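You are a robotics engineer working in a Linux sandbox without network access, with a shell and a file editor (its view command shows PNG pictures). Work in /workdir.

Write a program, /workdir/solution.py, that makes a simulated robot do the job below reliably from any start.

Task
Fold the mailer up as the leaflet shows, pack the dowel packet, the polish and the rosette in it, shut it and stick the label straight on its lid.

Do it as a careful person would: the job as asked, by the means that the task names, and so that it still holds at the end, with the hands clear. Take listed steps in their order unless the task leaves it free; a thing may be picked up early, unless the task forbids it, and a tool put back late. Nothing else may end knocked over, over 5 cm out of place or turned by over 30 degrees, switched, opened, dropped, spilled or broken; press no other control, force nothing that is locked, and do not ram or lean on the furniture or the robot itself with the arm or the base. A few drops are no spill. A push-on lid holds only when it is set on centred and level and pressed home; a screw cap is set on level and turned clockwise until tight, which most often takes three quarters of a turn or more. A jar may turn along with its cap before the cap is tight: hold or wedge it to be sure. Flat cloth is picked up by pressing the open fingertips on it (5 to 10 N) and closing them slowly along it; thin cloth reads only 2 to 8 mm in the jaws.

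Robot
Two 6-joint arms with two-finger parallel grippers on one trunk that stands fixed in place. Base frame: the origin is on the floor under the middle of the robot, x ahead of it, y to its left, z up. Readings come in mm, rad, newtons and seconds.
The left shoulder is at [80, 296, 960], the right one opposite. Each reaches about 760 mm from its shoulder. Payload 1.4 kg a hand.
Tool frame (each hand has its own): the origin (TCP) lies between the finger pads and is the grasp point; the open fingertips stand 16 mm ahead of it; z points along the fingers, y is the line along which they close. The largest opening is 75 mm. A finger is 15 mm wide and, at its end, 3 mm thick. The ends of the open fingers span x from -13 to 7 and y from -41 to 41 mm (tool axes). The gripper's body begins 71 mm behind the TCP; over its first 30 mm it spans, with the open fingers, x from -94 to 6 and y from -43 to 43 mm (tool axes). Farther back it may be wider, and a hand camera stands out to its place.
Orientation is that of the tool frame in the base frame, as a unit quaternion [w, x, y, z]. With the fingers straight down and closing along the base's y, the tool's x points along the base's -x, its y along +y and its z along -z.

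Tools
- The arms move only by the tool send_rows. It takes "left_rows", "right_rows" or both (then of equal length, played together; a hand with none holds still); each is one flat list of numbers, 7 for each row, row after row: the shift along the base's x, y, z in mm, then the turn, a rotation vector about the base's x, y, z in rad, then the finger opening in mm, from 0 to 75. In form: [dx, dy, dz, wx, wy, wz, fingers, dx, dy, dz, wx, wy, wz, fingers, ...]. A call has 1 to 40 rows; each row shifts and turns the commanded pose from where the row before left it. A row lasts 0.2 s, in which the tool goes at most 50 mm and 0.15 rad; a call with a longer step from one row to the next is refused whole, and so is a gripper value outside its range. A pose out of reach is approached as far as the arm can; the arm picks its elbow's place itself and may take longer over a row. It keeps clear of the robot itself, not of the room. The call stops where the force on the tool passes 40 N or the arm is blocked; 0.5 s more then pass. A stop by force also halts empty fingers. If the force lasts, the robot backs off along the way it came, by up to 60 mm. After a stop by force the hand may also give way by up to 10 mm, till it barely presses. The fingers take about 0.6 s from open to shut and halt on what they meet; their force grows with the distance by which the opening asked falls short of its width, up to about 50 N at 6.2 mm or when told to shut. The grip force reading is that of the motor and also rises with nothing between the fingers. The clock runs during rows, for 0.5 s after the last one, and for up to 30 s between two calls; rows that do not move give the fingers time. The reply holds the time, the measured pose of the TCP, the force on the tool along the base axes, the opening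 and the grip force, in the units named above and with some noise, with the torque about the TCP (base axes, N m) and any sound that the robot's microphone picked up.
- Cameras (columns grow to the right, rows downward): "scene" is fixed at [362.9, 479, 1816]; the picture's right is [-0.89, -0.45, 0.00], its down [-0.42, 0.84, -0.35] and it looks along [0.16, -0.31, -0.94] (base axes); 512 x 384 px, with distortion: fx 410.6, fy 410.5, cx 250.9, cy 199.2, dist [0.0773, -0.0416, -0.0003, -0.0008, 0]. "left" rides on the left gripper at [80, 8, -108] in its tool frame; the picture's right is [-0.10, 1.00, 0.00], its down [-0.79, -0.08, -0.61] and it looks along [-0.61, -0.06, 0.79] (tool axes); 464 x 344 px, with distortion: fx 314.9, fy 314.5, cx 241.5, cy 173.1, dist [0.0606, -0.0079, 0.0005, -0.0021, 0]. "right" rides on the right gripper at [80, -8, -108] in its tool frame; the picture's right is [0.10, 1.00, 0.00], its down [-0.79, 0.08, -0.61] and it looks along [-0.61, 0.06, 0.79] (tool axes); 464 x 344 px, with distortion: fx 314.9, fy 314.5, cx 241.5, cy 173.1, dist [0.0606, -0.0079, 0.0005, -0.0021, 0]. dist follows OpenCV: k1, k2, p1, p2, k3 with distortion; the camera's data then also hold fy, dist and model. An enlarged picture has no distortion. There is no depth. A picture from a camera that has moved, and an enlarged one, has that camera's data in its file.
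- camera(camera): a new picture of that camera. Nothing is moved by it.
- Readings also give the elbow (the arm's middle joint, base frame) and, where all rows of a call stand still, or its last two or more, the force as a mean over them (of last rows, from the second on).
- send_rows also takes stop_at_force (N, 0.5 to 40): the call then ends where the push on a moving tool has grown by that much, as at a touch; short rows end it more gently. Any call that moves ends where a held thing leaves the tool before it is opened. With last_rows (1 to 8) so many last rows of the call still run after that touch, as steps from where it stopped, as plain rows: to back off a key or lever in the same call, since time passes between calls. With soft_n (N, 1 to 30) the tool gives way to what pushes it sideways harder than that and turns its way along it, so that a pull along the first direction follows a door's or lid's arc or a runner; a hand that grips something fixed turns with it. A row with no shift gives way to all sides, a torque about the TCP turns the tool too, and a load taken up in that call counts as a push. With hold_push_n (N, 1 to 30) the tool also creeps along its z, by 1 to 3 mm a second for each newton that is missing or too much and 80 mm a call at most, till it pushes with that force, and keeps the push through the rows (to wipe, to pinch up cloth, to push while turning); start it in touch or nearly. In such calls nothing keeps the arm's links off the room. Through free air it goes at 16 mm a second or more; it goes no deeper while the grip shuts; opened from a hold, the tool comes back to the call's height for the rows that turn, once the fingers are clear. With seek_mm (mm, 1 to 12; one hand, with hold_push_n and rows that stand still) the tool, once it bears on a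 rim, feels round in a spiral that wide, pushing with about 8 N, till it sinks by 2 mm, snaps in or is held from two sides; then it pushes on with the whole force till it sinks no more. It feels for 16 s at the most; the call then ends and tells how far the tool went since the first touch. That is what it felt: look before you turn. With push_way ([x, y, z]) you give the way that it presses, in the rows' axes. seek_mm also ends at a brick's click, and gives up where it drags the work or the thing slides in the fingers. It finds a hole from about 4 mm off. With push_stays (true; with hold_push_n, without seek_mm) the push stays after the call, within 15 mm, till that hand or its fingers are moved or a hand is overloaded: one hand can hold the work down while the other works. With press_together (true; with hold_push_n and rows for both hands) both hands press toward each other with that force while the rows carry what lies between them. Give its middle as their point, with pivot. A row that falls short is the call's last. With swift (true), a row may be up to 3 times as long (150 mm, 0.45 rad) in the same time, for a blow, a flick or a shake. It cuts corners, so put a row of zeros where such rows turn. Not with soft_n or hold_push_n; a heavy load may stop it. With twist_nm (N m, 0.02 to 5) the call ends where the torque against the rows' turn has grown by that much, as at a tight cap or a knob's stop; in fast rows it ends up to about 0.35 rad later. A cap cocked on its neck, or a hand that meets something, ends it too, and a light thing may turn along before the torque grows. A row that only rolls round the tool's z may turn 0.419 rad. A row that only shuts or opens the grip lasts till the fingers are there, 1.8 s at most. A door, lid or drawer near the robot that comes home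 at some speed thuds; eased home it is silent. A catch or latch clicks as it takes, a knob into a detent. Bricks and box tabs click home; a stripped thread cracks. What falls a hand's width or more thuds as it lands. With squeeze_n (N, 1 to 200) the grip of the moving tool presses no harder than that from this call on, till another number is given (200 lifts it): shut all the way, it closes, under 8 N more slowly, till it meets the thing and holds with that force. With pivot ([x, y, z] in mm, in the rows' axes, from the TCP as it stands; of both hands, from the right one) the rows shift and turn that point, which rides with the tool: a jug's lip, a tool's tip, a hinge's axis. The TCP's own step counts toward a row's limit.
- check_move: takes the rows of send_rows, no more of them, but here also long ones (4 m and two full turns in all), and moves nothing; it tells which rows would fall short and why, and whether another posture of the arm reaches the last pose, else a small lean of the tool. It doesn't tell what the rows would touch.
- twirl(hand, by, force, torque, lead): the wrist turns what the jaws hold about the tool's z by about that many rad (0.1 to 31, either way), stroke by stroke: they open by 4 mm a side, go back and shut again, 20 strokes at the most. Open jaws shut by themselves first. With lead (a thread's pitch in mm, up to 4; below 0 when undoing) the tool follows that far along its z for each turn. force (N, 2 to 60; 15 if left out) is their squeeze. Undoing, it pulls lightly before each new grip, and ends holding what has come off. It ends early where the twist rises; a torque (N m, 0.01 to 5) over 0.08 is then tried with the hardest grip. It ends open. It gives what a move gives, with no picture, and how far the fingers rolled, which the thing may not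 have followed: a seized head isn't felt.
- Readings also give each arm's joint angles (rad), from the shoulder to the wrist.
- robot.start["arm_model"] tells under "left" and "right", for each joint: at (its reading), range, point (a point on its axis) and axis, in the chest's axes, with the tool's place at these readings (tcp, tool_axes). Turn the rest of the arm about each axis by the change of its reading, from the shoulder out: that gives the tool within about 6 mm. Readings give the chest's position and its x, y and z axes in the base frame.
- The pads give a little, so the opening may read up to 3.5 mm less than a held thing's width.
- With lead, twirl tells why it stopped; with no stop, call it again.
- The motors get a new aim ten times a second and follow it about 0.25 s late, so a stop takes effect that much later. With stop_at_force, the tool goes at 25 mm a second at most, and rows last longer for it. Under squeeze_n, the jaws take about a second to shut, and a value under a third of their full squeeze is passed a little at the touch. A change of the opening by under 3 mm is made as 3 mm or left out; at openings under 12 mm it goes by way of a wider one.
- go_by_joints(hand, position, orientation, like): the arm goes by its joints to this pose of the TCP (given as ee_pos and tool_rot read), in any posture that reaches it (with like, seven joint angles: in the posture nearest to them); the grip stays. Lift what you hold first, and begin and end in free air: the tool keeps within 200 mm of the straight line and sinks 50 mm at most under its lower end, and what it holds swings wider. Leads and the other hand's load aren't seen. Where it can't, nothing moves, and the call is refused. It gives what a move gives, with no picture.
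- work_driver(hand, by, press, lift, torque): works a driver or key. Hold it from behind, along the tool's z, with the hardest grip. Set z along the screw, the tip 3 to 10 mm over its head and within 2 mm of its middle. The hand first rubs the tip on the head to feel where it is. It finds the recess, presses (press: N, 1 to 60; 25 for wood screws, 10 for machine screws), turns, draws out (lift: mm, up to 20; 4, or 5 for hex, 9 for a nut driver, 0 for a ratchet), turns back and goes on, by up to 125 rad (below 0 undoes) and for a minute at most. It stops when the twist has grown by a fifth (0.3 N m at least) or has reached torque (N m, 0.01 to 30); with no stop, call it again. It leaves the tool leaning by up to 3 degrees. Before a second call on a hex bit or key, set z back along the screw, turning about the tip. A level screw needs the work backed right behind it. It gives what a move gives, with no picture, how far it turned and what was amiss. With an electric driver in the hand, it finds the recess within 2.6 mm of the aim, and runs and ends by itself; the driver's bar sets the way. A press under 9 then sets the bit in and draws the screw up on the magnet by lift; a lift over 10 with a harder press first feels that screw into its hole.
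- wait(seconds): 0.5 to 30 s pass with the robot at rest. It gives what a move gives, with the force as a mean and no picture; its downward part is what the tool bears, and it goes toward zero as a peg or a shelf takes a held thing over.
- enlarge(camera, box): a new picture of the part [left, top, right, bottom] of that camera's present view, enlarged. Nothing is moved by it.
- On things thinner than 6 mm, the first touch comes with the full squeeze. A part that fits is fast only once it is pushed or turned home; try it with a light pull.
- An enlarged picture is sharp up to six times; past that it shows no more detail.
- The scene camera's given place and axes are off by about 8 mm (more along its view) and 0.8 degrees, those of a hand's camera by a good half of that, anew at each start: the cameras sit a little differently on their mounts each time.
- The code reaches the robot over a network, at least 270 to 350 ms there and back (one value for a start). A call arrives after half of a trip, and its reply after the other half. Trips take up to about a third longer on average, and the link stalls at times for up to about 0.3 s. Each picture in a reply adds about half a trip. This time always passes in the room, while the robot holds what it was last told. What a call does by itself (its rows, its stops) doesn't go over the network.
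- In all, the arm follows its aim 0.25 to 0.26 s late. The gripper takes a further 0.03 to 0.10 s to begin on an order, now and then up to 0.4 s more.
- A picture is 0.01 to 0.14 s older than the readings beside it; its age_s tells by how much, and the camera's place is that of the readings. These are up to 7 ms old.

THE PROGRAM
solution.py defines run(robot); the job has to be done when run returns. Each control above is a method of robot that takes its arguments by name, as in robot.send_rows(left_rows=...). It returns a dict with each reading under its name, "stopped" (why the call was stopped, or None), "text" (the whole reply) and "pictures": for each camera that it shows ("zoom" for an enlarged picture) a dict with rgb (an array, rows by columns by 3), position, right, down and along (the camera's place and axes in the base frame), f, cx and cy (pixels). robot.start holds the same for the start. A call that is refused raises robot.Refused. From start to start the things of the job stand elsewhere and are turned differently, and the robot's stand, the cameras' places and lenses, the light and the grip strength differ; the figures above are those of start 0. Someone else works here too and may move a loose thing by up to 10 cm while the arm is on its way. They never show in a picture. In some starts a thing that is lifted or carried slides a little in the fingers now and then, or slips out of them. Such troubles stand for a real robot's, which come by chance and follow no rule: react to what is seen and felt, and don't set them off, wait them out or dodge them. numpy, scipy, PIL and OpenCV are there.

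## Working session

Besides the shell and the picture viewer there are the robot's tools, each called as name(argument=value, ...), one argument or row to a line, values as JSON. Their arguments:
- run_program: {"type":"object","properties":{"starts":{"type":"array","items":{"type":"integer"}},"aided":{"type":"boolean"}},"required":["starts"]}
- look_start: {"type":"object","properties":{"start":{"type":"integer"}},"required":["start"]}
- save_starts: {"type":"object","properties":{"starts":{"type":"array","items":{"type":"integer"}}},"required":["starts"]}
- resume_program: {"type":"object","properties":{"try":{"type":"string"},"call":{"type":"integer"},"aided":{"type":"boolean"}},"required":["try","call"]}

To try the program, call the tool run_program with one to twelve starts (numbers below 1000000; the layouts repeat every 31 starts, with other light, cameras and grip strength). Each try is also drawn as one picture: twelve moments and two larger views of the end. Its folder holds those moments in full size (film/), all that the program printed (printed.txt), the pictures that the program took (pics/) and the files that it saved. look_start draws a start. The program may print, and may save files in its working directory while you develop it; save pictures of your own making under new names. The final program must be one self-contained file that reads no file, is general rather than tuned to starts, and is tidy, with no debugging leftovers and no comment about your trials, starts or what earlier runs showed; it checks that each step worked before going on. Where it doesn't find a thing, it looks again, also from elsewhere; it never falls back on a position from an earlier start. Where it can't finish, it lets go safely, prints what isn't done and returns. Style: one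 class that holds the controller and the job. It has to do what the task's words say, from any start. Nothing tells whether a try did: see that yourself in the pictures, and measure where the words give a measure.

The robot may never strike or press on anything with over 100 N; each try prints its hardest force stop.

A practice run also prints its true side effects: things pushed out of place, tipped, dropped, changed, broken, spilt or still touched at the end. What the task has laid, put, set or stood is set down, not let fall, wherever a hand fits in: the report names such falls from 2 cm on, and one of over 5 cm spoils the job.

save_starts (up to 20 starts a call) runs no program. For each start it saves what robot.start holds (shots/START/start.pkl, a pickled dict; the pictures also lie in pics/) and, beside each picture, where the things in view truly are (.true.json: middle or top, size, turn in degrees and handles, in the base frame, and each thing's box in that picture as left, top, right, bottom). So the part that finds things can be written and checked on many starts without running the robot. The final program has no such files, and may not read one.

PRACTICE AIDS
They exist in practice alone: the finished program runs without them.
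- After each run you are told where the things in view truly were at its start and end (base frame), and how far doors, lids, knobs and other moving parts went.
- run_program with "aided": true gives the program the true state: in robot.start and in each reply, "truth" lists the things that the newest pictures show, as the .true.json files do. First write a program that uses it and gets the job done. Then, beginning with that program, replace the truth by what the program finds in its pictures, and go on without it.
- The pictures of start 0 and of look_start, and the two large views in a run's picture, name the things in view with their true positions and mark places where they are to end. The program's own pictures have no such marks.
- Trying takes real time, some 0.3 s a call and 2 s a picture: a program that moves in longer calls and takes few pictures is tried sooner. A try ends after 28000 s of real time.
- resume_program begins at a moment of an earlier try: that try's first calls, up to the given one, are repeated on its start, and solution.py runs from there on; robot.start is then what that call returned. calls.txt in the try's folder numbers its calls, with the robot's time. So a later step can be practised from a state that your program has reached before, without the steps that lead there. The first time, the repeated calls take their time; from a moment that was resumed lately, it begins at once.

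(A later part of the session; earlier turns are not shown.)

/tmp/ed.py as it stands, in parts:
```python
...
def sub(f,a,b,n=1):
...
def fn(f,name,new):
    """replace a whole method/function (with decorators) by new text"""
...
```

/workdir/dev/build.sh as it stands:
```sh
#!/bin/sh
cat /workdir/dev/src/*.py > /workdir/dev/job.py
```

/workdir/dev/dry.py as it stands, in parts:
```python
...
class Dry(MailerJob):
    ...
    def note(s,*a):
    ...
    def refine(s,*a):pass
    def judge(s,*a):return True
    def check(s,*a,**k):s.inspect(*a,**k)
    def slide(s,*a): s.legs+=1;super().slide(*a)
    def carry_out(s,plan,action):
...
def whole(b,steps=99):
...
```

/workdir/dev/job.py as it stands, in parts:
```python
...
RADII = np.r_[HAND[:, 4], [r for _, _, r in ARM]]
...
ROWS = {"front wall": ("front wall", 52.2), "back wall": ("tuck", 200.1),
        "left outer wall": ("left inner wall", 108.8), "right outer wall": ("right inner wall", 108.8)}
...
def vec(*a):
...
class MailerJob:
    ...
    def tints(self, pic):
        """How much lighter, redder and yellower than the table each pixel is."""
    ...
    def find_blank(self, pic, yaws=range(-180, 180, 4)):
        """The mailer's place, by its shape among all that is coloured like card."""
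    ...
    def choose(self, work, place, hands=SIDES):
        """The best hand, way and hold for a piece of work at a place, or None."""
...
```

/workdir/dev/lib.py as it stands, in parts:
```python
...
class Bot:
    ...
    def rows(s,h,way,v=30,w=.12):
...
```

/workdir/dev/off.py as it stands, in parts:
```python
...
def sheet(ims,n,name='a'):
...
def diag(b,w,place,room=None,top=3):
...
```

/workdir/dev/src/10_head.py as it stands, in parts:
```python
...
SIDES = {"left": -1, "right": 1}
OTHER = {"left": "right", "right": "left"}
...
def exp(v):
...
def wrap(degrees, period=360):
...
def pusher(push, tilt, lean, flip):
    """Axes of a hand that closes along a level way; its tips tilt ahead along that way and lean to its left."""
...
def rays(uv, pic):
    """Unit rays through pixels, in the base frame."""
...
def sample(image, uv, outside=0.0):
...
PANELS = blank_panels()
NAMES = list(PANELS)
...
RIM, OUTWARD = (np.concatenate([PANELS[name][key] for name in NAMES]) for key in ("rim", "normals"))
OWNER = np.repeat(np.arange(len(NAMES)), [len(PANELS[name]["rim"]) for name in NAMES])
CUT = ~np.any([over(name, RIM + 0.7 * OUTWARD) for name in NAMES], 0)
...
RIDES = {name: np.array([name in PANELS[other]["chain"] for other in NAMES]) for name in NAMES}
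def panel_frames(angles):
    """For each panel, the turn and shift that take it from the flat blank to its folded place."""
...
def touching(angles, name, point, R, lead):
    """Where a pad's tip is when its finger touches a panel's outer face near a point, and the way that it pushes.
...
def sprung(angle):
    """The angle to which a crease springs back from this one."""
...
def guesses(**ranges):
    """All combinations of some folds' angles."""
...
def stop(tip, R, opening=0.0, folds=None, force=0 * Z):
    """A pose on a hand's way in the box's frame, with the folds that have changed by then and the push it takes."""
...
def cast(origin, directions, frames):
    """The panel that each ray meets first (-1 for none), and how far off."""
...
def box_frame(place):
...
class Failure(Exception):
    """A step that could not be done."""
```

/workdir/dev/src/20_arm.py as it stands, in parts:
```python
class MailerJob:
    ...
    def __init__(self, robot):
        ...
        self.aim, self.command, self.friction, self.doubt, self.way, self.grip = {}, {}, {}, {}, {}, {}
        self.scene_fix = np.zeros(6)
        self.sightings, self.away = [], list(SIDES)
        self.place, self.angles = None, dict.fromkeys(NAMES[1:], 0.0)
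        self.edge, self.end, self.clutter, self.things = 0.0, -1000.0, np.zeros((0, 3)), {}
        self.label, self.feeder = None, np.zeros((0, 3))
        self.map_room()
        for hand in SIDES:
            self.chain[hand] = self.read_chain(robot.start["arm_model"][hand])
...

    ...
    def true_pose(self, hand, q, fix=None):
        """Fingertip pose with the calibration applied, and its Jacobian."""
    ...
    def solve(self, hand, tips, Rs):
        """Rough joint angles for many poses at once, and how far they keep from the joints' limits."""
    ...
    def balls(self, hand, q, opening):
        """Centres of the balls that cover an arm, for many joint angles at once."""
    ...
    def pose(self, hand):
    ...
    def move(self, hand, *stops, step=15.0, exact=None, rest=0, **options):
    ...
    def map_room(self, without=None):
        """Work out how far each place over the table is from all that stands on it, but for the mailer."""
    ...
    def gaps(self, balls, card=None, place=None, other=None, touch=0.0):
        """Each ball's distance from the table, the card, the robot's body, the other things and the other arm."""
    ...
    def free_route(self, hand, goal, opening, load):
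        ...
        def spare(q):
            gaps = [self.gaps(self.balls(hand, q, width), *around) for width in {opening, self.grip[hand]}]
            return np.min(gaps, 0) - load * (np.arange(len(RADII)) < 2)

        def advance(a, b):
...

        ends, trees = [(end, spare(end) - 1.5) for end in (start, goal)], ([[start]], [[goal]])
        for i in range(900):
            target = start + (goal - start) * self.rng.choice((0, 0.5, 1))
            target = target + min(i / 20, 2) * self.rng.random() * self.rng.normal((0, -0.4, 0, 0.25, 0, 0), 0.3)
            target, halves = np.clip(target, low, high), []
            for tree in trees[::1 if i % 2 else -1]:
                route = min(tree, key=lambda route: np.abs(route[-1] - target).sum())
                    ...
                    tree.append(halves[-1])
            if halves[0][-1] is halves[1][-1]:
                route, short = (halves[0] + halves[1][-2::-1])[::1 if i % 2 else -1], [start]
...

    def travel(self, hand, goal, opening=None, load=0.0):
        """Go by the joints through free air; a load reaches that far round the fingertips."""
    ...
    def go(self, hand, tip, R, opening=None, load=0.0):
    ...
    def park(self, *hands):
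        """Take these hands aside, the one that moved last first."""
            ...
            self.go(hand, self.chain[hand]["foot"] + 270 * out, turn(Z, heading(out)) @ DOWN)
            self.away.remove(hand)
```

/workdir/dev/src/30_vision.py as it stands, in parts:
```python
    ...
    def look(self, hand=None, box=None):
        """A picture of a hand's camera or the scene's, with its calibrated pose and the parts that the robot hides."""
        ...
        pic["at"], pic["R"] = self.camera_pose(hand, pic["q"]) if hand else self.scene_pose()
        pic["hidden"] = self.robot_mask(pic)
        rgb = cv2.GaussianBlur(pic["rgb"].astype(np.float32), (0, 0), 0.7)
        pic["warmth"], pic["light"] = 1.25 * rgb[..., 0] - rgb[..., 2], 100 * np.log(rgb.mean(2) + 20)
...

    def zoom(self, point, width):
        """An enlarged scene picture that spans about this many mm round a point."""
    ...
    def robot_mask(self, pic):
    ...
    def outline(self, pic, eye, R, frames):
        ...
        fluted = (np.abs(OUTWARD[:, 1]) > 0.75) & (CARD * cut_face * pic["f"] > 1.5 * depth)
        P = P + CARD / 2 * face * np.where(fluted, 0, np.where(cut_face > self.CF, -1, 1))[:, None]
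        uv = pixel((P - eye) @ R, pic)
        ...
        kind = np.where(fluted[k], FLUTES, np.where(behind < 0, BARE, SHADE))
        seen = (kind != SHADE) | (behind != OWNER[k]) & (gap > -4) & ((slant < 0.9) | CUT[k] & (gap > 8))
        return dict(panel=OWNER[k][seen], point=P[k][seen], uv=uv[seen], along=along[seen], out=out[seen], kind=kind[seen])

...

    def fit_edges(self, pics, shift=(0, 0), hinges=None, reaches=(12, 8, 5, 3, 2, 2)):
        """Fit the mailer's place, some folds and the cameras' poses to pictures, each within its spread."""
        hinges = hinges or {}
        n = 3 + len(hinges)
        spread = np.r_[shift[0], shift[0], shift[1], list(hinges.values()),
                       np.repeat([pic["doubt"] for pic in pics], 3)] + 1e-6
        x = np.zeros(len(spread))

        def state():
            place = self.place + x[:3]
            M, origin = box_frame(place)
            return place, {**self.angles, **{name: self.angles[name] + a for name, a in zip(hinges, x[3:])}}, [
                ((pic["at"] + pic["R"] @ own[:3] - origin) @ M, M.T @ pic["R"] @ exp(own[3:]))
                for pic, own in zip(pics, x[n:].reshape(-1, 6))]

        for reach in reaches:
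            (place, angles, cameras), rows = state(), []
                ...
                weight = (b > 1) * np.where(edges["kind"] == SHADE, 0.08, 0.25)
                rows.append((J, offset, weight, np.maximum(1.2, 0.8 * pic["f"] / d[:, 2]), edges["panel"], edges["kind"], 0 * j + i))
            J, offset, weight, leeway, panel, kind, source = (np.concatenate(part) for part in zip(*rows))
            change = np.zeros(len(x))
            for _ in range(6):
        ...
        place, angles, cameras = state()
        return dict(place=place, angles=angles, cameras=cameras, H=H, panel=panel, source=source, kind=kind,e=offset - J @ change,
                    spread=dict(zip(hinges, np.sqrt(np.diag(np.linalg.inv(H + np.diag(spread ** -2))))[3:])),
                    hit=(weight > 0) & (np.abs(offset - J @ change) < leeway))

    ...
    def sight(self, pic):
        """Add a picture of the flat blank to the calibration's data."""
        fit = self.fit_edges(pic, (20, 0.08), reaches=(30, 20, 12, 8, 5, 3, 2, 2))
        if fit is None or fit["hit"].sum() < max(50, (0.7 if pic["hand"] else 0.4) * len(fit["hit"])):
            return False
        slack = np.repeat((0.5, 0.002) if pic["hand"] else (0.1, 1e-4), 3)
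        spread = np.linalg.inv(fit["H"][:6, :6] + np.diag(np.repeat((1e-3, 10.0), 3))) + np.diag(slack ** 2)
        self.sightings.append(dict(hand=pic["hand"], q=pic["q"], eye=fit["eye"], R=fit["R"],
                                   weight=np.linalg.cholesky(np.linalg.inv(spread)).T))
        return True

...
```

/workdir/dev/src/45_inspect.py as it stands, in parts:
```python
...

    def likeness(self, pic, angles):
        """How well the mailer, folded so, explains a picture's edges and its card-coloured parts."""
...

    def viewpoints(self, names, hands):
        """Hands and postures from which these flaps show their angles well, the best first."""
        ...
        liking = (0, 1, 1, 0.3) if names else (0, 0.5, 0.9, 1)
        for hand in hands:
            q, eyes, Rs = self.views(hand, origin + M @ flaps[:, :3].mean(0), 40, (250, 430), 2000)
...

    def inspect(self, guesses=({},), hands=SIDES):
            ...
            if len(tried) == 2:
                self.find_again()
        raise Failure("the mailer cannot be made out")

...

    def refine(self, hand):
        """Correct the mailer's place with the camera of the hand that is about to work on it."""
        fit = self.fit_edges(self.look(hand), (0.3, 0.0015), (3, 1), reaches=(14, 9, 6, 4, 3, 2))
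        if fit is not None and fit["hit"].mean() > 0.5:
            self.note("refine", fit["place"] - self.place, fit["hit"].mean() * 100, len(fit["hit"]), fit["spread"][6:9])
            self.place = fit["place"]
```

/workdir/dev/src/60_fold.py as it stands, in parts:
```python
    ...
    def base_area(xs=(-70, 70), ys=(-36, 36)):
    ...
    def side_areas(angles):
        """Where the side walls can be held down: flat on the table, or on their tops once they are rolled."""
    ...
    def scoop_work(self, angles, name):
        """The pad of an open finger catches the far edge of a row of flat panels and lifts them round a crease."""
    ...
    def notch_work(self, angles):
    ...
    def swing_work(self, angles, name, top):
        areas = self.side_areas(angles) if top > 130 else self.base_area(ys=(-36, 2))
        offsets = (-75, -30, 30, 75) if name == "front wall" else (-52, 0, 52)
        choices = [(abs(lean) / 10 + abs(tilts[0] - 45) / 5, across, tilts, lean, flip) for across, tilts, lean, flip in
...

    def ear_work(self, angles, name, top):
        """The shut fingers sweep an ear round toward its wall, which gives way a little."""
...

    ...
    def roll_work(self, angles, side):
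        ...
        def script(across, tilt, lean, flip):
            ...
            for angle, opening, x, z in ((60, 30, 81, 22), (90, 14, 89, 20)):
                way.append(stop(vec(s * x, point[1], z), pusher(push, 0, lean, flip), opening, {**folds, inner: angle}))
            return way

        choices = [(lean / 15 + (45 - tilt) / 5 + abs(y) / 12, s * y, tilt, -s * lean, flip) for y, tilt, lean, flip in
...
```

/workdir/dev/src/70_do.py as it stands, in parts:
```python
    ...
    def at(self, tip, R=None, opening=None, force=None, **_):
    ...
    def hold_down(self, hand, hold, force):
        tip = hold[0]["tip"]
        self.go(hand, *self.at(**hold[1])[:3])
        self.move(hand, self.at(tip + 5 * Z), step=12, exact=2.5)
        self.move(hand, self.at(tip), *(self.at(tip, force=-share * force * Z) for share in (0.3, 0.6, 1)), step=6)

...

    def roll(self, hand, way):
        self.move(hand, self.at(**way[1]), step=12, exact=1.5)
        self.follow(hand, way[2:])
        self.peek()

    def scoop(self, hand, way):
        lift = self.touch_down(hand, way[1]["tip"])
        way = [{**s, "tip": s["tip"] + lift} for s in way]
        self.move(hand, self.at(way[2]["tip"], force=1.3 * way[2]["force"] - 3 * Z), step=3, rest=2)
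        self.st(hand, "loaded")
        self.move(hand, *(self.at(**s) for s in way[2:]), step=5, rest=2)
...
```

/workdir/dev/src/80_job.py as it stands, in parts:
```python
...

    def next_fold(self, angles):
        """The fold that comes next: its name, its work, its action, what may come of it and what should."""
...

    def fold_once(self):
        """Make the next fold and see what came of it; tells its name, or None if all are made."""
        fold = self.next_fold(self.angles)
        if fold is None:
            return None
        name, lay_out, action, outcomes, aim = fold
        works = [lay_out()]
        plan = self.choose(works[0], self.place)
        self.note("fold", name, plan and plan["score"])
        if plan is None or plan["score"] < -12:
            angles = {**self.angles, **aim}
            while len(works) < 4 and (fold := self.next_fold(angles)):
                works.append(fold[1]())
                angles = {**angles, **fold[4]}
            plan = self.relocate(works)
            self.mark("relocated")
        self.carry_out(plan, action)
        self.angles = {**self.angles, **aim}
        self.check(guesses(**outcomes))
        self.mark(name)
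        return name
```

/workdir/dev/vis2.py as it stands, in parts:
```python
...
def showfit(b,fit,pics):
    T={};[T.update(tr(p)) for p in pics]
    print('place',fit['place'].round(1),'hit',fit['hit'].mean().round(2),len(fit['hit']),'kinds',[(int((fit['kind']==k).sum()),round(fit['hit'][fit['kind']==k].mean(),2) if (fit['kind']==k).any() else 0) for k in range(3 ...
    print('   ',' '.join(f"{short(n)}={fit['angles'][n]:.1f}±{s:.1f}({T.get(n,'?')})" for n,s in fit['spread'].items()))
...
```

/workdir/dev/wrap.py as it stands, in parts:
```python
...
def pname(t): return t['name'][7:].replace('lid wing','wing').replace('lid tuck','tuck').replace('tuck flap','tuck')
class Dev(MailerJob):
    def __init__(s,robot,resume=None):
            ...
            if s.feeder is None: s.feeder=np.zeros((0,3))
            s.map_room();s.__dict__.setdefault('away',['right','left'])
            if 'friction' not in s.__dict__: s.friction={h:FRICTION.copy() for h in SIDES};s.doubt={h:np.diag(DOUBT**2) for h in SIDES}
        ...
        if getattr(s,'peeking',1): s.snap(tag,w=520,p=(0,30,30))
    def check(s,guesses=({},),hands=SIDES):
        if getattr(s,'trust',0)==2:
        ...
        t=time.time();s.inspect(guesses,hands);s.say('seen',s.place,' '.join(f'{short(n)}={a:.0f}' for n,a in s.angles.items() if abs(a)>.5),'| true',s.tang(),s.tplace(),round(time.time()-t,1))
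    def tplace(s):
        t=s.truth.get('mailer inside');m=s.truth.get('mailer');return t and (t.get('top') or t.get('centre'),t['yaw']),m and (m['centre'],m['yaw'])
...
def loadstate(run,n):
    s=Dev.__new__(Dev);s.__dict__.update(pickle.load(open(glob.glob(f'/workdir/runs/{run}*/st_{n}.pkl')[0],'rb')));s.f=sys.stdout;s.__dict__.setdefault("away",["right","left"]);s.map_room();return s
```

View /workdir/pics/a.png

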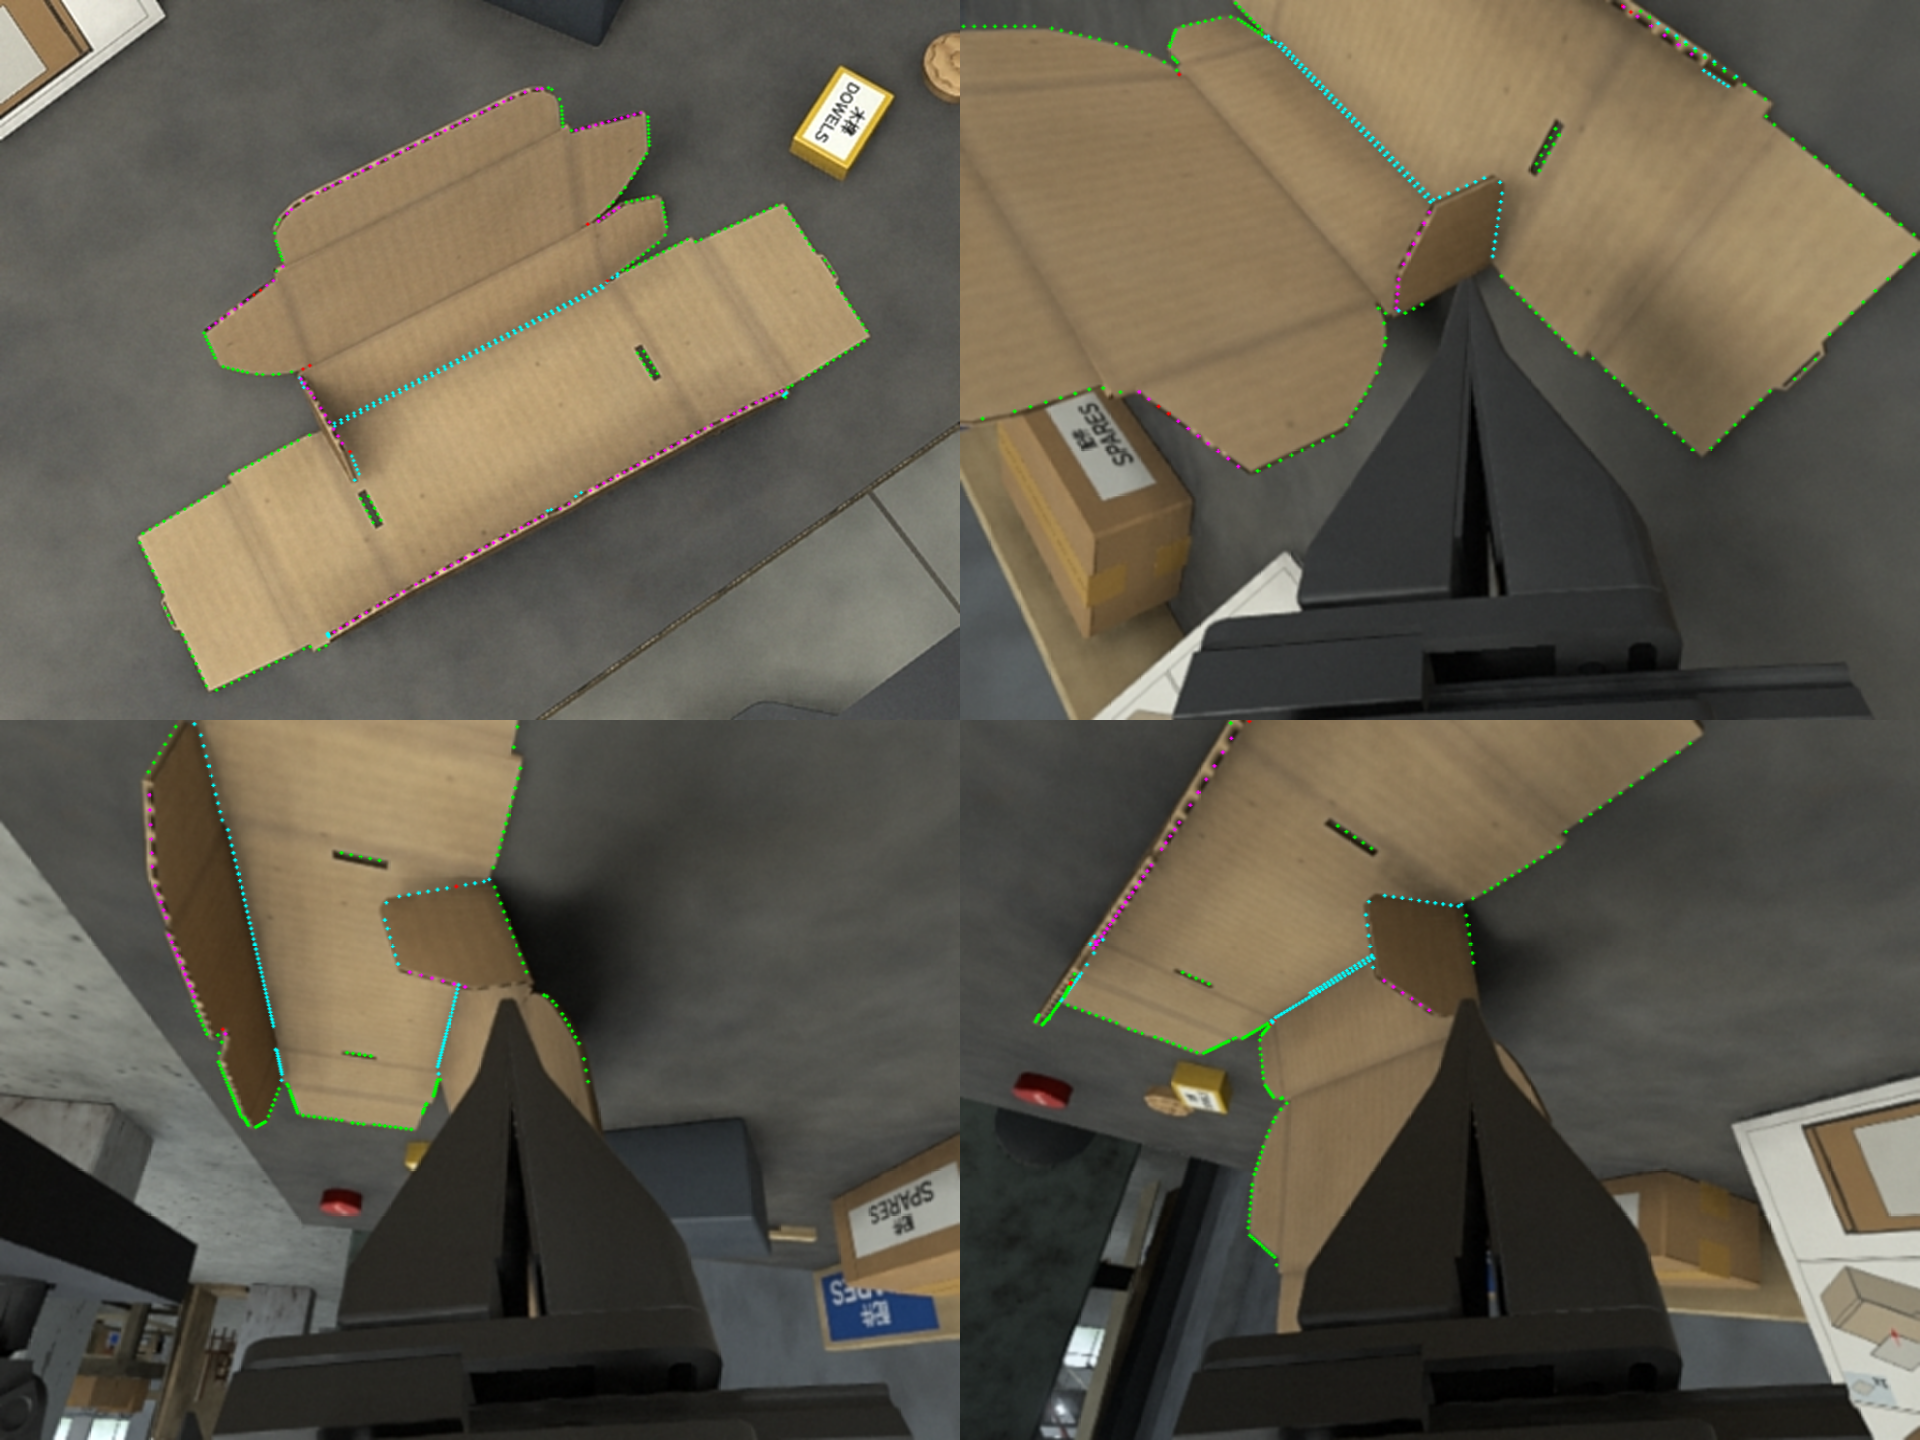

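```bash
cd /workdir/dev; cat > /tmp/e1.py <<'EOF'
from ed import *
V='30_vision.py'
sub(V,'np.where(cut_face > self.CF, -1, 1)','np.where(cut_face > 0, -1, 1)')
sub(V,'''(behind != OWNER[k]) & (gap > -4) & ((slant < 0.9) | CUT[k] & (gap > 8))''','''(behind != OWNER[k]) & ((gap > 10) | CUT[k] & (gap > -4) & (slant < 0.9))''')
sub(V,'''        pic["hidden"] = self.robot_mask(pic)
''','''        pic["hidden"], pic["doubt"] = self.robot_mask(pic), (2.5, 0.008) if hand else (0.1, 1e-4)
''')
sub(V,'''    def fit_edges(self, pics, shift=(0, 0), hinges=None, reaches=(12, 8, 5, 3, 2, 2)):
        """Fit the mailer's place, some folds and the cameras' poses to pictures, each within its spread."""
        hinges = hinges or {}
''','''    def fit_edges(self, pics, reaches, shift=(0, 0), hinges=None, start=None):
        """Fit the mailer's place, some folds and the cameras' poses to pictures, each within its spread."""
        hinges, start = hinges or {}, start or dict(place=self.place, angles=self.angles)
''')
sub(V,'''        x = np.zeros(len(spread))

        def state():
            place = self.place + x[:3]
            M, origin = box_frame(place)
            return place, {**self.angles, **{name: self.angles[name] + a for name, a in zip(hinges, x[3:])}}, [
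                ((pic["at"] + pic["R"] @ own[:3] - origin) @ M, M.T @ pic["R"] @ exp(own[3:]))
                for pic, own in zip(pics, x[n:].reshape(-1, 6))]
''','''        x = np.zeros(len(spread))
        x[n:n + len(start.get("mounts", ()))] = start.get("mounts", ())

        def state():
            M, origin = box_frame(start["place"] + x[:3])
            folds = {name: start["angles"][name] + a for name, a in zip(hinges, x[3:])}
            return start["place"] + x[:3], {**start["angles"], **folds}, [
                ((pic["at"] + pic["R"] @ own[:3] - origin) @ M, M.T @ pic["R"] @ exp(own[3:]))
                for pic, own in zip(pics, x[n:].reshape(-1, 6))]
''')
sub(V,'''                rows.append((J, offset, weight, np.maximum(1.2, 0.8 * pic["f"] / d[:, 2]), edges["panel"], edges["kind"], 0 * j + i))
            J, offset, weight, leeway, panel, kind, source = (np.concatenate(part) for part in zip(*rows))
''','''                rows.append((J, offset, weight, np.maximum(1.2, 0.8 * pic["f"] / d[:, 2]), edges["panel"], b))
            J, offset, weight, leeway, panel, clear = (np.concatenate(part) for part in zip(*rows))
''')
sub(V,'''        return dict(place=place, angles=angles, cameras=cameras, H=H, panel=panel, source=source, kind=kind,e=offset - J @ change,
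                    spread=dict(zip(hinges, np.sqrt(np.diag(np.linalg.inv(H + np.diag(spread ** -2))))[3:])),
                    hit=(weight > 0) & (np.abs(offset - J @ change) < leeway))''','''        return dict(place=place, angles=angles, cameras=cameras, mounts=x[n:], H=H, panel=panel,
                    spread=dict(zip(hinges, np.sqrt(np.diag(np.linalg.inv(H + np.diag(spread ** -2))))[3:])),
                    hit=np.clip(clear - 0.5, 0, 1) * (np.abs(offset - J @ change) < leeway))''')
sub(V,'''        fit = self.fit_edges(pic, (20, 0.08), reaches=(30, 20, 12, 8, 5, 3, 2, 2))
        if fit is None or fit["hit"].sum() < max(50, (0.7 if pic["hand"] else 0.4) * len(fit["hit"])):
            return False
        slack = np.repeat((0.5, 0.002) if pic["hand"] else (0.1, 1e-4), 3)
        spread = np.linalg.inv(fit["H"][:6, :6] + np.diag(np.repeat((1e-3, 10.0), 3))) + np.diag(slack ** 2)
        self.sightings.append(dict(hand=pic["hand"], q=pic["q"], eye=fit["eye"], R=fit["R"],
''','''        fit = self.fit_edges([{**pic, "doubt": (20, 0.08)}], (30, 20, 12, 8, 5, 3, 2, 2))
        if fit["hit"].sum() < max(50, (0.7 if pic["hand"] else 0.4) * len(fit["hit"])):
            return False
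        slack, (eye, R) = np.repeat((0.5, 0.002) if pic["hand"] else (0.1, 1e-4), 3), fit["cameras"][0]
        spread = np.linalg.inv(fit["H"][3:, 3:] + np.diag(np.repeat((1e-3, 10.0), 3))) + np.diag(slack ** 2)
        self.sightings.append(dict(hand=pic["hand"], q=pic["q"], eye=eye, R=R,
''')
I='45_inspect.py'
fn(I,'likeness','''
    def likeness(self, pics, fit):
        """How well a fit explains the pictures' edges and their card-coloured parts."""
        total, frames = (fit["hit"] - 0.5).sum(), panel_frames(fit["angles"])
        for pic, (eye, R) in zip(pics, fit["cameras"]):
            if "card" not in pic:
                uv = np.argwhere(pic["hidden"][::7, ::7] == 0)[:, ::-1] * 7.0
                _, red, yellow = self.tints(pic)
                card = np.clip(np.minimum(red / 0.08, yellow / 0.12), 0, 1)
                pic["card"] = rays(uv, pic) @ pic["R"], sample(card, uv) - 0.5
            total += 0.6 * pic["card"][1][cast(eye, pic["card"][0] @ R.T, frames)[0] >= 0].sum()
        return total

    def match(self, pics, starts, names):
        """The fit that explains the pictures best; where a panel fits badly, its crease is tried at other angles."""
        def attempt(start, reaches, shift):
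            caught = {f"{side} {end} ear" for side in SIDES for end in ("front", "back")
                      if start["angles"][f"{side} outer wall"] > 75}
            hinges = {name: 5 for name in NAMES[1:] if name in names or abs(start["angles"][name]) > 3}
            fit = self.fit_edges(pics, reaches, shift, {n: s for n, s in hinges.items() if n not in caught}, start)
            return {**fit, "score": self.likeness(pics, fit)}

        best = max((attempt(start, (16, 10, 6, 3, 2), (6, 2)) for start in starts), key=lambda fit: fit["score"])
        for name in NAMES[1:] * 2:
            own, carried = best["hit"][best["panel"] == NAMES.index(name)], best["hit"][RIDES[name][best["panel"]]]
            if all(hits.sum() >= 0.6 * len(hits) - 1 for hits in (own, carried)) and (len(own) > 5 or name not in names):
                continue
            lever = ((RIM[RIDES[name][OWNER]] - PANELS[name]["hinge"]) @ PANELS[name]["out"]).max()
            angles = np.arange(-12 * name.endswith("ear"), 116, np.clip(1100 / lever, 7, 16))
            fits = [attempt({**best, "angles": {**best["angles"], name: a}}, (9, 3), (1, 0.3)) for a in angles]
            fit = attempt(max(fits, key=lambda fit: fit["score"]), (9, 5, 3, 2), (3, 1))
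            if fit["score"] > best["score"] + 3:
                best = fit
        return attempt(best, (3, 2), (3, 1))
''')
fn(I,'judge','')
fn(I,'find_again','')
fn(I,'inspect','''
    def inspect(self, *outcomes):
        """Find the mailer's place and folds, from above and if need be with a hand's camera; outcomes are guesses."""
        names, tried = list({name for outcome in outcomes for name in outcome}), []
        starts = [dict(place=self.place, angles={**self.angles, **outcome}) for outcome in (*outcomes, {})]
        self.park(*SIDES)
        pics = [self.zoom(box_frame(self.place)[1] + 30 * Z, 560)]
        fit = max((self.fit_edges(pics, (16, 10, 6, 3, 2), (8, 3), start=start) for start in starts),
                  key=lambda fit: fit["hit"].sum())
        if fit["hit"].mean() < 0.4:
            found = self.find_blank(self.zoom(box_frame(self.place)[1], 900), np.arange(-48, 49, 4) + self.place[2])
            if found is not None:
                starts += [{**start, "place": found} for start in starts]
                pics = [self.zoom(box_frame(found)[1] + 30 * Z, 560)]
        while True:
            fit = self.match(pics, starts, names)
            doubtful = [name for name in names if fit["spread"].get(name, 0) > 2 or fit["angles"][name] < 25 and not tried
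                        or fit["hit"][RIDES[name][fit["panel"]]].sum() < 0.5 * RIDES[name][fit["panel"]].sum()]
            self.note("match", len(pics), fit["hit"].mean() * 100, fit["score"], doubtful)
            if fit["hit"].mean() > 0.5:
                self.place, self.angles = fit["place"], fit["angles"]
                if not doubtful or len(tried) == 2:
                    return
            if len(tried) == 4 or not self.look_over(doubtful, tried):
                if fit["hit"].mean() > 0.5:
                    return
                raise Failure("the mailer cannot be made out")
            pics.append(self.look(tried[-1][0]))
            starts = [fit] + [{**start, "place": self.place} for start in starts[:len(outcomes) + 1]]

    def look_over(self, names, tried):
        """Take a hand's camera to a view of these flaps that is not among those tried."""
        for hand, q in self.viewpoints(names):
            if not any(hand == other and np.abs(q - done).max() < 0.4 for other, done in tried):
                try:
                    self.park(OTHER[hand])
                    self.travel(hand, q, 75)
                except Failure:
                    continue
                tried.append((hand, q))
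                return True
        return False
''')
sub(I,'def viewpoints(self, names, hands):','def viewpoints(self, names):')
sub(I,'for hand in hands:','for hand in SIDES:')
fn(I,'refine','''
    def refine(self, hand):
        """Till a hand is parked, correct its calibration by how its own camera sees the mailer."""
        pic = self.look(hand)
        fit = self.fit_edges([pic], (14, 9, 6, 4, 3, 2))
        (eye, R), (M, origin), tip = fit["cameras"][0], box_frame(self.place), self.pose(hand)[0]
        error = origin + M @ (eye + R @ ((tip - pic["at"]) @ pic["R"])) - tip
        self.note("refine", hand, error @ M, fit["hit"].sum(), len(fit["hit"]))
        if fit["hit"].sum() > max(20, 0.55 * len(fit["hit"])) and np.linalg.norm(error) < 9:
            self.fix[hand][6:9] += error
            self.corrected[hand] += error
''')
sub('20_arm.py','''            self.away.remove(hand)''','''            self.away.remove(hand)
            self.fix[hand][6:9] -= self.corrected[hand]
            self.corrected[hand] = 0 * Z''')
sub('10_head.py','''        self.scene_fix = np.zeros(6)
''','''        self.scene_fix, self.corrected = np.zeros(6), {hand: 0 * Z for hand in SIDES}
''')
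W='/workdir/dev/wrap.py'
s=open(W).read();i=s.index('    def check(');j=s.index('    def tplace')
s=s[:i]+'''    def check(s,*outcomes):
        t=time.process_time();s.inspect(*outcomes);s.say('seen',s.place,' '.join(f'{short(n)}={a:.0f}' for n,a in s.angles.items() if abs(a)>.5),'| true',s.tang(),s.tplace(),round(time.process_time()-t,1))
'''+s[j:]
s=s.replace("s.map_room();s.__dict__.setdefault('away',['right','left'])","s.map_room();upgrade(s)").replace('''s.__dict__.setdefault("away",["right","left"]);''','upgrade(s);')
s=s.replace("class Dev(MailerJob):","def upgrade(s):\n    for k,v in dict(away=['right','left'],corrected={h:0*Z for h in SIDES}).items(): s.__dict__.setdefault(k,v)\nclass Dev(MailerJob):")
open(W,'w').write(s)
sub('/workdir/dev/vis2.py',''','kinds',[(int((fit['kind']==k).sum()),round(fit['hit'][fit['kind']==k].mean(),2) if (fit['kind']==k).any() else 0) for k in range(3)])''',",'score',round(fit.get('score',0)))")
EOF
PYTHONPATH=. python3 /tmp/e1.py; sh build.sh
cat > /tmp/v1.py <<'EOF'
import sys; sys.path.insert(0,'/workdir/dev')
from vis2 import *
b=loadstate('051',504)
ims=[]
for run,ns,aim in [('051',(540,),{'left back ear':92}),('051',(502,),{}),('052',(608,),{'left back ear':92}),('052',(608,610),{'left back ear':92}),('052',(550,),{'back wall':88}),('050',(442,),{'back wall':88}),('050',(442,438),{'back wall':88}),('052',(521,),{})]:
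    pics=[getpic(run,n) for n in ns];p=pics[0]
    t=time.time();fit=b.match(pics,[dict(place=p['place'],angles={**p['angles'],**o}) for o in (aim,{})],list(aim));print(run,ns,round(time.time()-t,1),{short(n):round(a) for n,a in p['angles'].items() if abs(a)>2});showfit(b,fit,pics)
    ims.append(cv2.resize(draw(b,pics[-1],fit,len(pics)-1),(640,480),interpolation=cv2.INTER_AREA))
sheet(ims,3)
EOF
python3 /tmp/v1.py
```

```text
051 (540,) 0.8 {'fw': 82, 'bw': 87, 'l': 13, 'lbe': 92, 'rbe': -14}Traceback (most recent call last):
  File "/tmp/e1.py", line 154, in <module>
    sub('10_head.py','''        self.scene_fix = np.zeros(6)
    ~~~^^^^^^^^^^^^^^^^^^^^^^^^^^^^^^^^^^^^^^^^^^^^^^^^^^^^^
    ''','''        self.scene_fix, self.corrected = np.zeros(6), {hand: 0 * Z for hand in SIDES}
    ^^^^^^^^^^^^^^^^^^^^^^^^^^^^^^^^^^^^^^^^^^^^^^^^^^^^^^^^^^^^^^^^^^^^^^^^^^^^^^^^^^^^^^^^^^^^
    ''')
    ^^^^
  File "/tmp/ed.py", line 4, in sub
    assert s.count(a)>=1,('missing',f,a[:60])
           ^^^^^^^^^^^^^
AssertionError: ('missing', '10_head.py', '        self.scene_fix = np.zeros(6)\n')
Traceback (most recent call last):
  File "/tmp/v1.py", line 7, in <module>
    t=time.time();fit=b.match(pics,[dict(place=p['place'],angles={**p['angles'],**o}) for o in (aim,{})],list(aim));print(run,ns,round(time.time()-t,1),{short(n):round(a) for n,a in p['angles'].items() if abs(a)>2});showfit(b,fit,pics)
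                                                                                                                                                                                                                        ~~~~~~~^^^^^^^^^^^^
  File "/workdir/dev/vis2.py", line 14, in showfit
    print('place',fit['place'].round(1),'hit',fit['hit'].mean().round(2),len(fit['hit']),'kinds',[(int((fit['kind']==k).sum()),round(fit['hit'][fit['kind']==k].mean(),2) if (fit['kind']==k).any() else 0) for k in range(3)])
                                                                                                        ~~~^^^^^^^^
KeyError: 'kind'
```

```bash
cd /workdir/dev; python3 - <<'EOF'
s=open('/tmp/e1.py').read();i=s.index("sub('10_head.py','''        self.scene_fix")
open('/tmp/e2.py','w').write('from ed import *\n'+s[i:].replace("sub('10_head.py','''        self.scene_fix","sub('20_arm.py','''        self.scene_fix"))
EOF
PYTHONPATH=. python3 /tmp/e2.py; sh build.sh; python3 /tmp/v1.py
```

```text
051 (540,) 0.8 {'fw': 82, 'bw': 87, 'l': 13, 'lbe': 92, 'rbe': -14}
place [381.9  63.9 -96.4] hit 0.9 379 score 528
    fw=82.6±0.3(?) bw=68.0±0.5(?) l=12.7±0.7(?) lbe=93.6±0.8(?) rbe=-12.0±0.9(?)
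051 (502,) 0.4 {'fw': 84, 'bw': 88, 'l': 13, 'lbe': -13, 'rbe': -13}
place [381.9  63.9 -96.4] hit 0.91 384 score 491
    fw=82.7±0.3(?) bw=78.9±0.4(?) l=12.5±0.6(?) lbe=-12.4±0.9(?) rbe=-12.3±0.7(?)
052 (608,) 0.3 {'fw': 81, 'bw': 88, 'l': 13, 'lbe': 92, 'rbe': -13}
place [357.3 160.7  81.7] hit 0.91 359 score 419
    fw=83.1±0.3(?) bw=87.8±0.5(?) l=12.3±0.7(13.0) lbe=11.8±1.1(?) rbe=-12.5±1.0(-13.3)
052 (608, 610) 1.7 {'fw': 81, 'bw': 88, 'l': 13, 'lbe': 92, 'rbe': -13}
place [357.3 160.7  81.7] hit 0.73 616 score 164
    fw=83.1±0.3(81.0) bw=87.8±0.4(88.3) l=12.4±0.5(13.0) lbe=11.7±0.9(?) rbe=-12.5±0.8(-13.3)
    tip err [ 2.4 -0.3  1.6] rot [ 0.44 -0.48 -0.14]
052 (550,) 0.9 {'fw': 83, 'bw': 93, 'l': 10, 'lbe': -13, 'rbe': -13}
place [359.9 152.4  83.6] hit 0.91 352 score 414
    fw=83.1±0.3(?) bw=88.0±0.5(?) l=12.5±0.7(13.3) lbe=-12.7±1.1(?) rbe=-12.4±1.1(-13.4)
050 (442,) 1.1 {'fw': 43, 'bw': 92, 'l': 7}
place [441.4  99.   22.4] hit 0.9 397 score 293
    fw=38.5±1.3(?) bw=88.1±0.7(?) l=12.8±0.9(?) lbe=-12.8±1.4(?) rbe=-13.1±1.1(?)
050 (442, 438) 2.1 {'fw': 43, 'bw': 92, 'l': 7}
place [441.5  98.9  22.4] hit 0.85 718 score 669
    fw=38.6±1.3(?) bw=88.0±0.4(88.3) l=12.9±0.6(13.3) lbe=-13.8±0.7(-13.3) rbe=-13.3±0.8(?)
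    tip err [-0.3  1.7  2.9] rot [-0.04  0.05 -0.21]
052 (521,) 0.1 {'fw': 82, 'bw': 78, 'l': 13, 'lbe': -13, 'rbe': -14}
place [357.9 152.6  83.1] hit 0.94 306 score 413
    fw=85.0±0.3(?) bw=72.3±0.8(?) l=13.3±1.1(10.5) lbe=-10.5±1.3(?) rbe=-10.3±1.3(-13.3)
```

```bash
cd /workdir/dev; cat > /tmp/e1.py <<'EOF'
from ed import *
J='80_job.py'
fn(J,'next_fold','''
    def next_fold(self, angles, best):
        """The fold that comes next: its name, its work, its action, and what should or may come of it."""
        def end_height(name):
            face, reach = ROWS[name]
            R, t = panel_frames(angles)[face]
            return (R @ ((PANELS[name]["hinge"] + reach * PANELS[name]["out"]) * [1, 1, 0]) + t)[2]

        def swing(name, top):
            return f"raise the {name}", lambda: self.swing_work(angles, name, top), self.swing, [{name: sprung(top)}]

        if end_height("front wall") < 5.5:
            return "lift the front wall", lambda: self.notch_work(angles), self.lift_by_notch, [{"front wall": 15}]
        if best["front wall"] < 33:
            return swing("front wall", 88)
        if end_height("back wall") < 8:
            return "lift the lid", lambda: self.scoop_work(angles, "back wall"), self.scoop, [{"back wall": 0, "lid": 7}]
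        if best["back wall"] < 82:
            return swing("back wall", 158)
        if best["front wall"] < 81:
            return swing("front wall", 166)
        for ear in (f"{side} {end} ear" for side in SIDES for end in ("back", "front")):
            if angles[ear] < 72:
                return (f"turn in the {ear}", lambda: self.ear_work(angles, ear, 158), self.swing,
                        [{ear: 92, PANELS[ear]["parent"]: 68}])
        for wall in ("back wall", "front wall"):
            if angles[wall] < 79:
                return f"set the {wall} upright", lambda: self.upright_work(angles, wall), self.swing, [{wall: 85}]
        for side in SIDES:
            outer, top, inner = (f"{side} {part}" for part in ("outer wall", "wall top", "inner wall"))
            if end_height(outer) < 7 and angles[outer] < 45:
                return f"lift the {outer}", lambda: self.scoop_work(angles, outer), self.scoop, [{outer: 12}]
            if angles[outer] < 85 or angles[top] + angles[inner] < 170:
                return (f"roll the {outer}", lambda: self.roll_work(angles, side), self.roll,
                        [dict(zip((outer, top, inner), folds)) for folds in ((90, 90, 90), (45, 45, 45), (45, 20, 10))])
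        return None
''')
fn(J,'fold_once','''
    def fold_once(self):
        """Make the next fold and see what came of it; tells its name, or None if all are made."""
        self.best = {name: max(self.best[name], angle) for name, angle in self.angles.items()}
        fold = self.next_fold(self.angles, self.best)
        if fold is None:
            return None
        name, lay_out, action, outcomes = fold
        works = [lay_out()]
        plan = self.choose(works[0], self.place)
        self.note("fold", name, plan and plan["score"])
        if plan is None or plan["score"] < -12:
            angles, best = self.angles, self.best
            while len(works) < 4:
                angles = {**angles, **fold[3][0]}
                best = {name: max(best[name], angle) for name, angle in angles.items()}
                if not (fold := self.next_fold(angles, best)):
                    break
                works.append(fold[1]())
            plan = self.relocate(works)
            self.mark("relocated")
        self.carry_out(plan, action)
        self.mark("done")
        self.check(*outcomes)
        self.mark(name)
        return name
''')
sub('20_arm.py','''        self.edge, self.end, self.clutter''','''        self.best = dict(self.angles)
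        self.edge, self.end, self.clutter''')
F='60_fold.py'
sub(F,'''        areas = self.side_areas(angles) if top > 130 else self.base_area(ys=(-36, 2))
''','''        areas = self.side_areas(angles) + ([] if top > 130 else self.base_area())
''')
sub(F,'''    def ear_work(self''','''    def upright_work(self, angles, name):
        """A creased wall that has been pushed back is pushed upright: the back wall by way of a wing of its lid."""
        if name == "front wall":
            return self.swing_work(angles, name, 93)

        def script(side, tilt, lean, flip):
            R, way = pusher(-Y, tilt, -SIDES[side] * lean, flip), []
            for angle in np.linspace(angles[name] - 3, 92, 6):
                tip, normal = touching({**angles, name: angle}, f"{side} wing", vec(SIDES[side] * 106, 165, 0), R, 0)
                way.append(stop(tip, R, 0, {name: angle}, 0.4 * normal))
            return [stop(way[0]["tip"] + 10 * Y - back * R[:, 2], R) for back in (45, 0)] + way

        choices = [(abs(lean - 50) / 10, side, tilt, lean, flip)
                   for side, tilt, lean, flip in product(SIDES, (-10, 5, 20, 35), (20, 35, 50, 65), (1, -1))]
        return self.lay_out(angles, script, choices, self.base_area() + self.side_areas(angles))

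    def ear_work(self''')
sub(F,'''opening, {**folds, inner: angle}))
            return way
''','''opening, {**folds, inner: angle}))
            return way + [{**way[-1], "tip": way[-1]["tip"] - 55 * way[-1]["R"][:, 2], "opening": 24}]
''')
fn('70_do.py','roll','''
    def roll(self, hand, way):
        self.move(hand, self.at(**way[1]), step=12, exact=1.5)
        self.follow(hand, way[2:-1])
        self.move(hand, (None, None, 0), rest=4, squeeze_n=25)
        self.st(hand, "pinched")
        self.peek()
        self.move(hand, (None, None, way[-1]["opening"]), rest=2)
        self.move(hand, self.at(**way[-1]))
''')
sub('70_do.py','''        self.go(hand, *self.at(**hold[1])[:3])
''','''        self.go(hand, *self.at(**hold[1])[:3])
        self.refine(hand)
''')
W='/workdir/dev/wrap.py'
sub(W,"corrected={h:0*Z for h in SIDES})","corrected={h:0*Z for h in SIDES},best=dict(s.angles))")
sub('/workdir/dev/dry.py',"    def judge(s,*a):return True\n    def check(s,*a,**k):s.inspect(*a,**k)\n","    def check(s,*a):\n        s.park(*SIDES);s.angles={**s.angles,**(a[0] if a else {})}\n")
EOF
PYTHONPATH=. python3 /tmp/e1.py; sh build.sh
cat > /tmp/d1.py <<'EOF'
import sys; sys.path.insert(0,'/workdir/dev')
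from dry import *
b=Dry(loadstate('051',504),quiet=False)
b.angles.update({'back wall':78})
whole(b,12)
EOF
python3 /tmp/d1.py 2>&1 | cut -c1-220
```

```text
    fold turn in the left back ear 8.0
    plan left (3.833333333333333, 30, (15, 35), 90) 8.0 [30.4, -6.9, 7.2] [-0.1, 0.6, -0.8] [-1.0, -0.1, 0.0] 62.0 10.0
  titlbe:l 8    fold turn in the left front ear 13.8
    plan left (0.3333333333333333, 55, (0, 0), 180) 13.8 [38.4, -2.9, 4.5] [-0.2, 0.0, -1.0] [-0.0, -1.0, 0.0] 36.0 10.0
  titlfe:l 14    fold turn in the right back ear 5.2
    plan right (1.5333333333333332, 42, (0, 30), 45) 5.2 [-63.4, -2.7, 3.9] [-0.1, 0.0, -1.0] [0.3, 1.0, 0.0] 36.0 10.1
  titrbe:r 5    fold turn in the right front ear 14.1
    plan right (0.5333333333333333, 42, (0, 0), 180) 14.1 [-47.6, -3.1, 3.7] [0.1, -0.0, -1.0] [0.4, 0.9, 0.0] 36.0 10.0
  titrfe:r 14    fold set the back wall upright 11.9
    plan left (0.0, 'left', -10, 50, -1) 11.9 [177.0, -7.4, 3.1] [-0.0, -0.0, -1.0] [-0.4, 0.9, 0.0] 62.0 10.0
  stbwu:l 12    fold set the front wall upright 11.4
    plan right (0.0, 75, (45, 45), 0, -1) 11.4 [-185.7, -5.8, 3.1] [-0.0, -0.0, -1.0] [0.1, -1.0, -0.0] 36.0 15.2
  stfwu:r 11    fold lift the left outer wall 6.8
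    plan left (3.0, -27, 24, -1) 6.8 [0.3, -3.3, 7.4] [-0.1, 0.6, -0.8] [-1.0, -0.1, -0.0] 36.0 18.6
  ltlow:l 7    fold roll the left outer wall 4.9
    plan left (2.3333333333333335, 0, 45, 35, -1) 4.9 [51.0, 2.5, 7.3] [-0.2, 0.6, -0.8] [-1.0, -0.1, 0.2] 0.0 10.0
 FAIL the right arm finds no free way Traceback (most recent call last):
  File "/workdir/dev/dry.py", line 33, in whole
    legs=b.legs;name=b.fold_once()
                     ~~~~~~~~~~~^^
  File "/workdir/dev/job.py", line 1770, in fold_once
    self.carry_out(plan, action)
    ~~~~~~~~~~~~~~^^^^^^^^^^^^^^
  File "/workdir/dev/dry.py", line 28, in carry_out
    s.lines.append(f"{plan['hand'][0]} {plan['score']:.0f}");super().carry_out(plan,action)
                                                             ~~~~~~~~~~~~~~~~~^^^^^^^^^^^^^
  File "/workdir/dev/job.py", line 1650, in carry_out
    self.hold_down(OTHER[hand], hold, plan["press"])
    ~~~~~~~~~~~~~~^^^^^^^^^^^^^^^^^^^^^^^^^^^^^^^^^^
  File "/workdir/dev/job.py", line 1581, in hold_down
    self.go(hand, *self.at(**hold[1])[:3])
    ~~~~~~~^^^^^^^^^^^^^^^^^^^^^^^^^^^^^^^
  File "/workdir/dev/job.py", line 727, in go
    self.travel(hand, self.inverse(hand, tip, R), opening, load)
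    ~~~~~~~~~~~^^^^^^^^^^^^^^^^^^^^^^^^^^^^^^^^^^^^^^^^^^^^^^^^^
  File "/workdir/dev/job.py", line 718, in travel
    route = self.free_route(hand, goal, opening, load)
  File "/workdir/dev/job.py", line 713, in free_route
    raise Failure(f"the {hand} arm finds no free way")
job.Failure: the right arm finds no free way
  | 475s cpu 29
```

```bash
cd /workdir/dev; cat > /tmp/e1.py <<'EOF'
from ed import *
sub('20_arm.py','''        ends, trees = [(end, spare(end) - 1.5) for end in (start, goal)], ([[start]], [[goal]])
        for i in range(900):
            target = start + (goal - start) * self.rng.choice((0, 0.5, 1))
            target = target + min(i / 20, 2) * self.rng.random() * self.rng.normal((0, -0.4, 0, 0.25, 0, 0), 0.3)
            target, halves = np.clip(target, low, high), []
''','''        def backed(q, scatter):
            _, R, J = self.true_pose(hand, q)
            shift = self.rng.random(2) @ [Z, -R[:, 2]] + self.rng.normal(0, 0.25, 3)
            return q + scatter * np.clip(np.linalg.solve(J, np.r_[70 * shift, self.rng.normal(0, 0.06, 3)]), -0.6, 0.6)

        ends, trees = [(end, spare(end) - 1.5) for end in (start, goal)], ([[start]], [[goal]])
        for i in range(900):
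            if i % 4 < 2:
                tree = trees[1 - i % 2]
                target = backed(tree[self.rng.integers(len(tree))][-1], min(i, 1))
            else:
                target = start + (goal - start) * self.rng.random() + self.rng.normal((0, -0.4, 0, 0.25, 0, 0), 0.3)
            target, halves = np.clip(target, low, high), []
''')
sub('20_arm.py','''            if halves[0][-1] is halves[1][-1]:''','''            if np.array_equal(halves[0][-1], halves[1][-1]):''')
EOF
PYTHONPATH=. python3 /tmp/e1.py; sh build.sh
cat > /tmp/d1.py <<'EOF'
import sys; sys.path.insert(0,'/workdir/dev')
from dry import *
b=Dry(loadstate('051',504),quiet=True)
b.angles.update({'back wall':78})
fr=b.free_route
def f(*a):
    t=time.time();r=fr(*a)
    if len(r)>2: print('      route',len(r),round(time.time()-t,2),round(sum(np.abs(x-y).max() for x,y in zip(r,r[1:])),2),round(np.abs(r[0]-r[-1]).max(),2))
    return r
b.free_route=f
whole(b,12)
EOF
python3 /tmp/d1.py 2>&1 | cut -c1-220
```

```text
      route 5 0.14 2.55 2.17
      route 5 0.05 2.48 2.17
  titlbe:l 8      route 3 0.1 2.63 1.96
      route 4 0.04 2.09 1.96
  titlfe:l 14      route 3 0.08 2.03 1.74
      route 3 0.02 2.12 1.74
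  titrbe:r 5      route 3 0.03 2.32 1.66
      route 3 0.02 1.94 1.66
  titrfe:r 14  stbwu:l 12      route 3 0.07 3.11 2.52
      route 4 0.07 3.05 2.52
  stfwu:r 11      route 3 0.17 2.91 2.21
      route 5 0.17 2.58 2.21
  ltlow:l 7 FAIL the right arm finds no free way ['fold_once', 'carry_out', 'carry_out', 'hold_down', 'go', 'travel', 'f', 'free_route']  | 473s cpu 25
```

```bash
cd /workdir/dev; cat > /tmp/e1.py <<'EOF'
from ed import *
sub('20_arm.py','''            gaps = [self.gaps(self.balls(hand, q, width), *around) for width in {opening, self.grip[hand]}]
            return np.min(gaps, 0) - load * (np.arange(len(RADII)) < 2)
''','''            return self.gaps(self.balls(hand, q, opening), *around) - load * (np.arange(len(RADII)) < 2)
''')
EOF
PYTHONPATH=. python3 /tmp/e1.py; sh build.sh; python3 /tmp/d1.py 2>&1 | cut -c1-220 | tail -8
```

```text
      route 4 0.04 2.5 1.74
  titrbe:r 5      route 3 0.04 2.01 1.66
      route 3 0.02 1.9 1.66
  titrfe:r 14  stbwu:l 12      route 3 0.07 2.89 2.52
      route 4 0.04 2.73 2.52
  stfwu:r 11      route 5 0.19 2.91 2.21
      route 5 0.31 2.81 2.21
  ltlow:l 7 FAIL the right arm finds no free way ['fold_once', 'carry_out', 'carry_out', 'hold_down', 'go', 'travel', 'f', 'free_route']  | 472s cpu 23
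```

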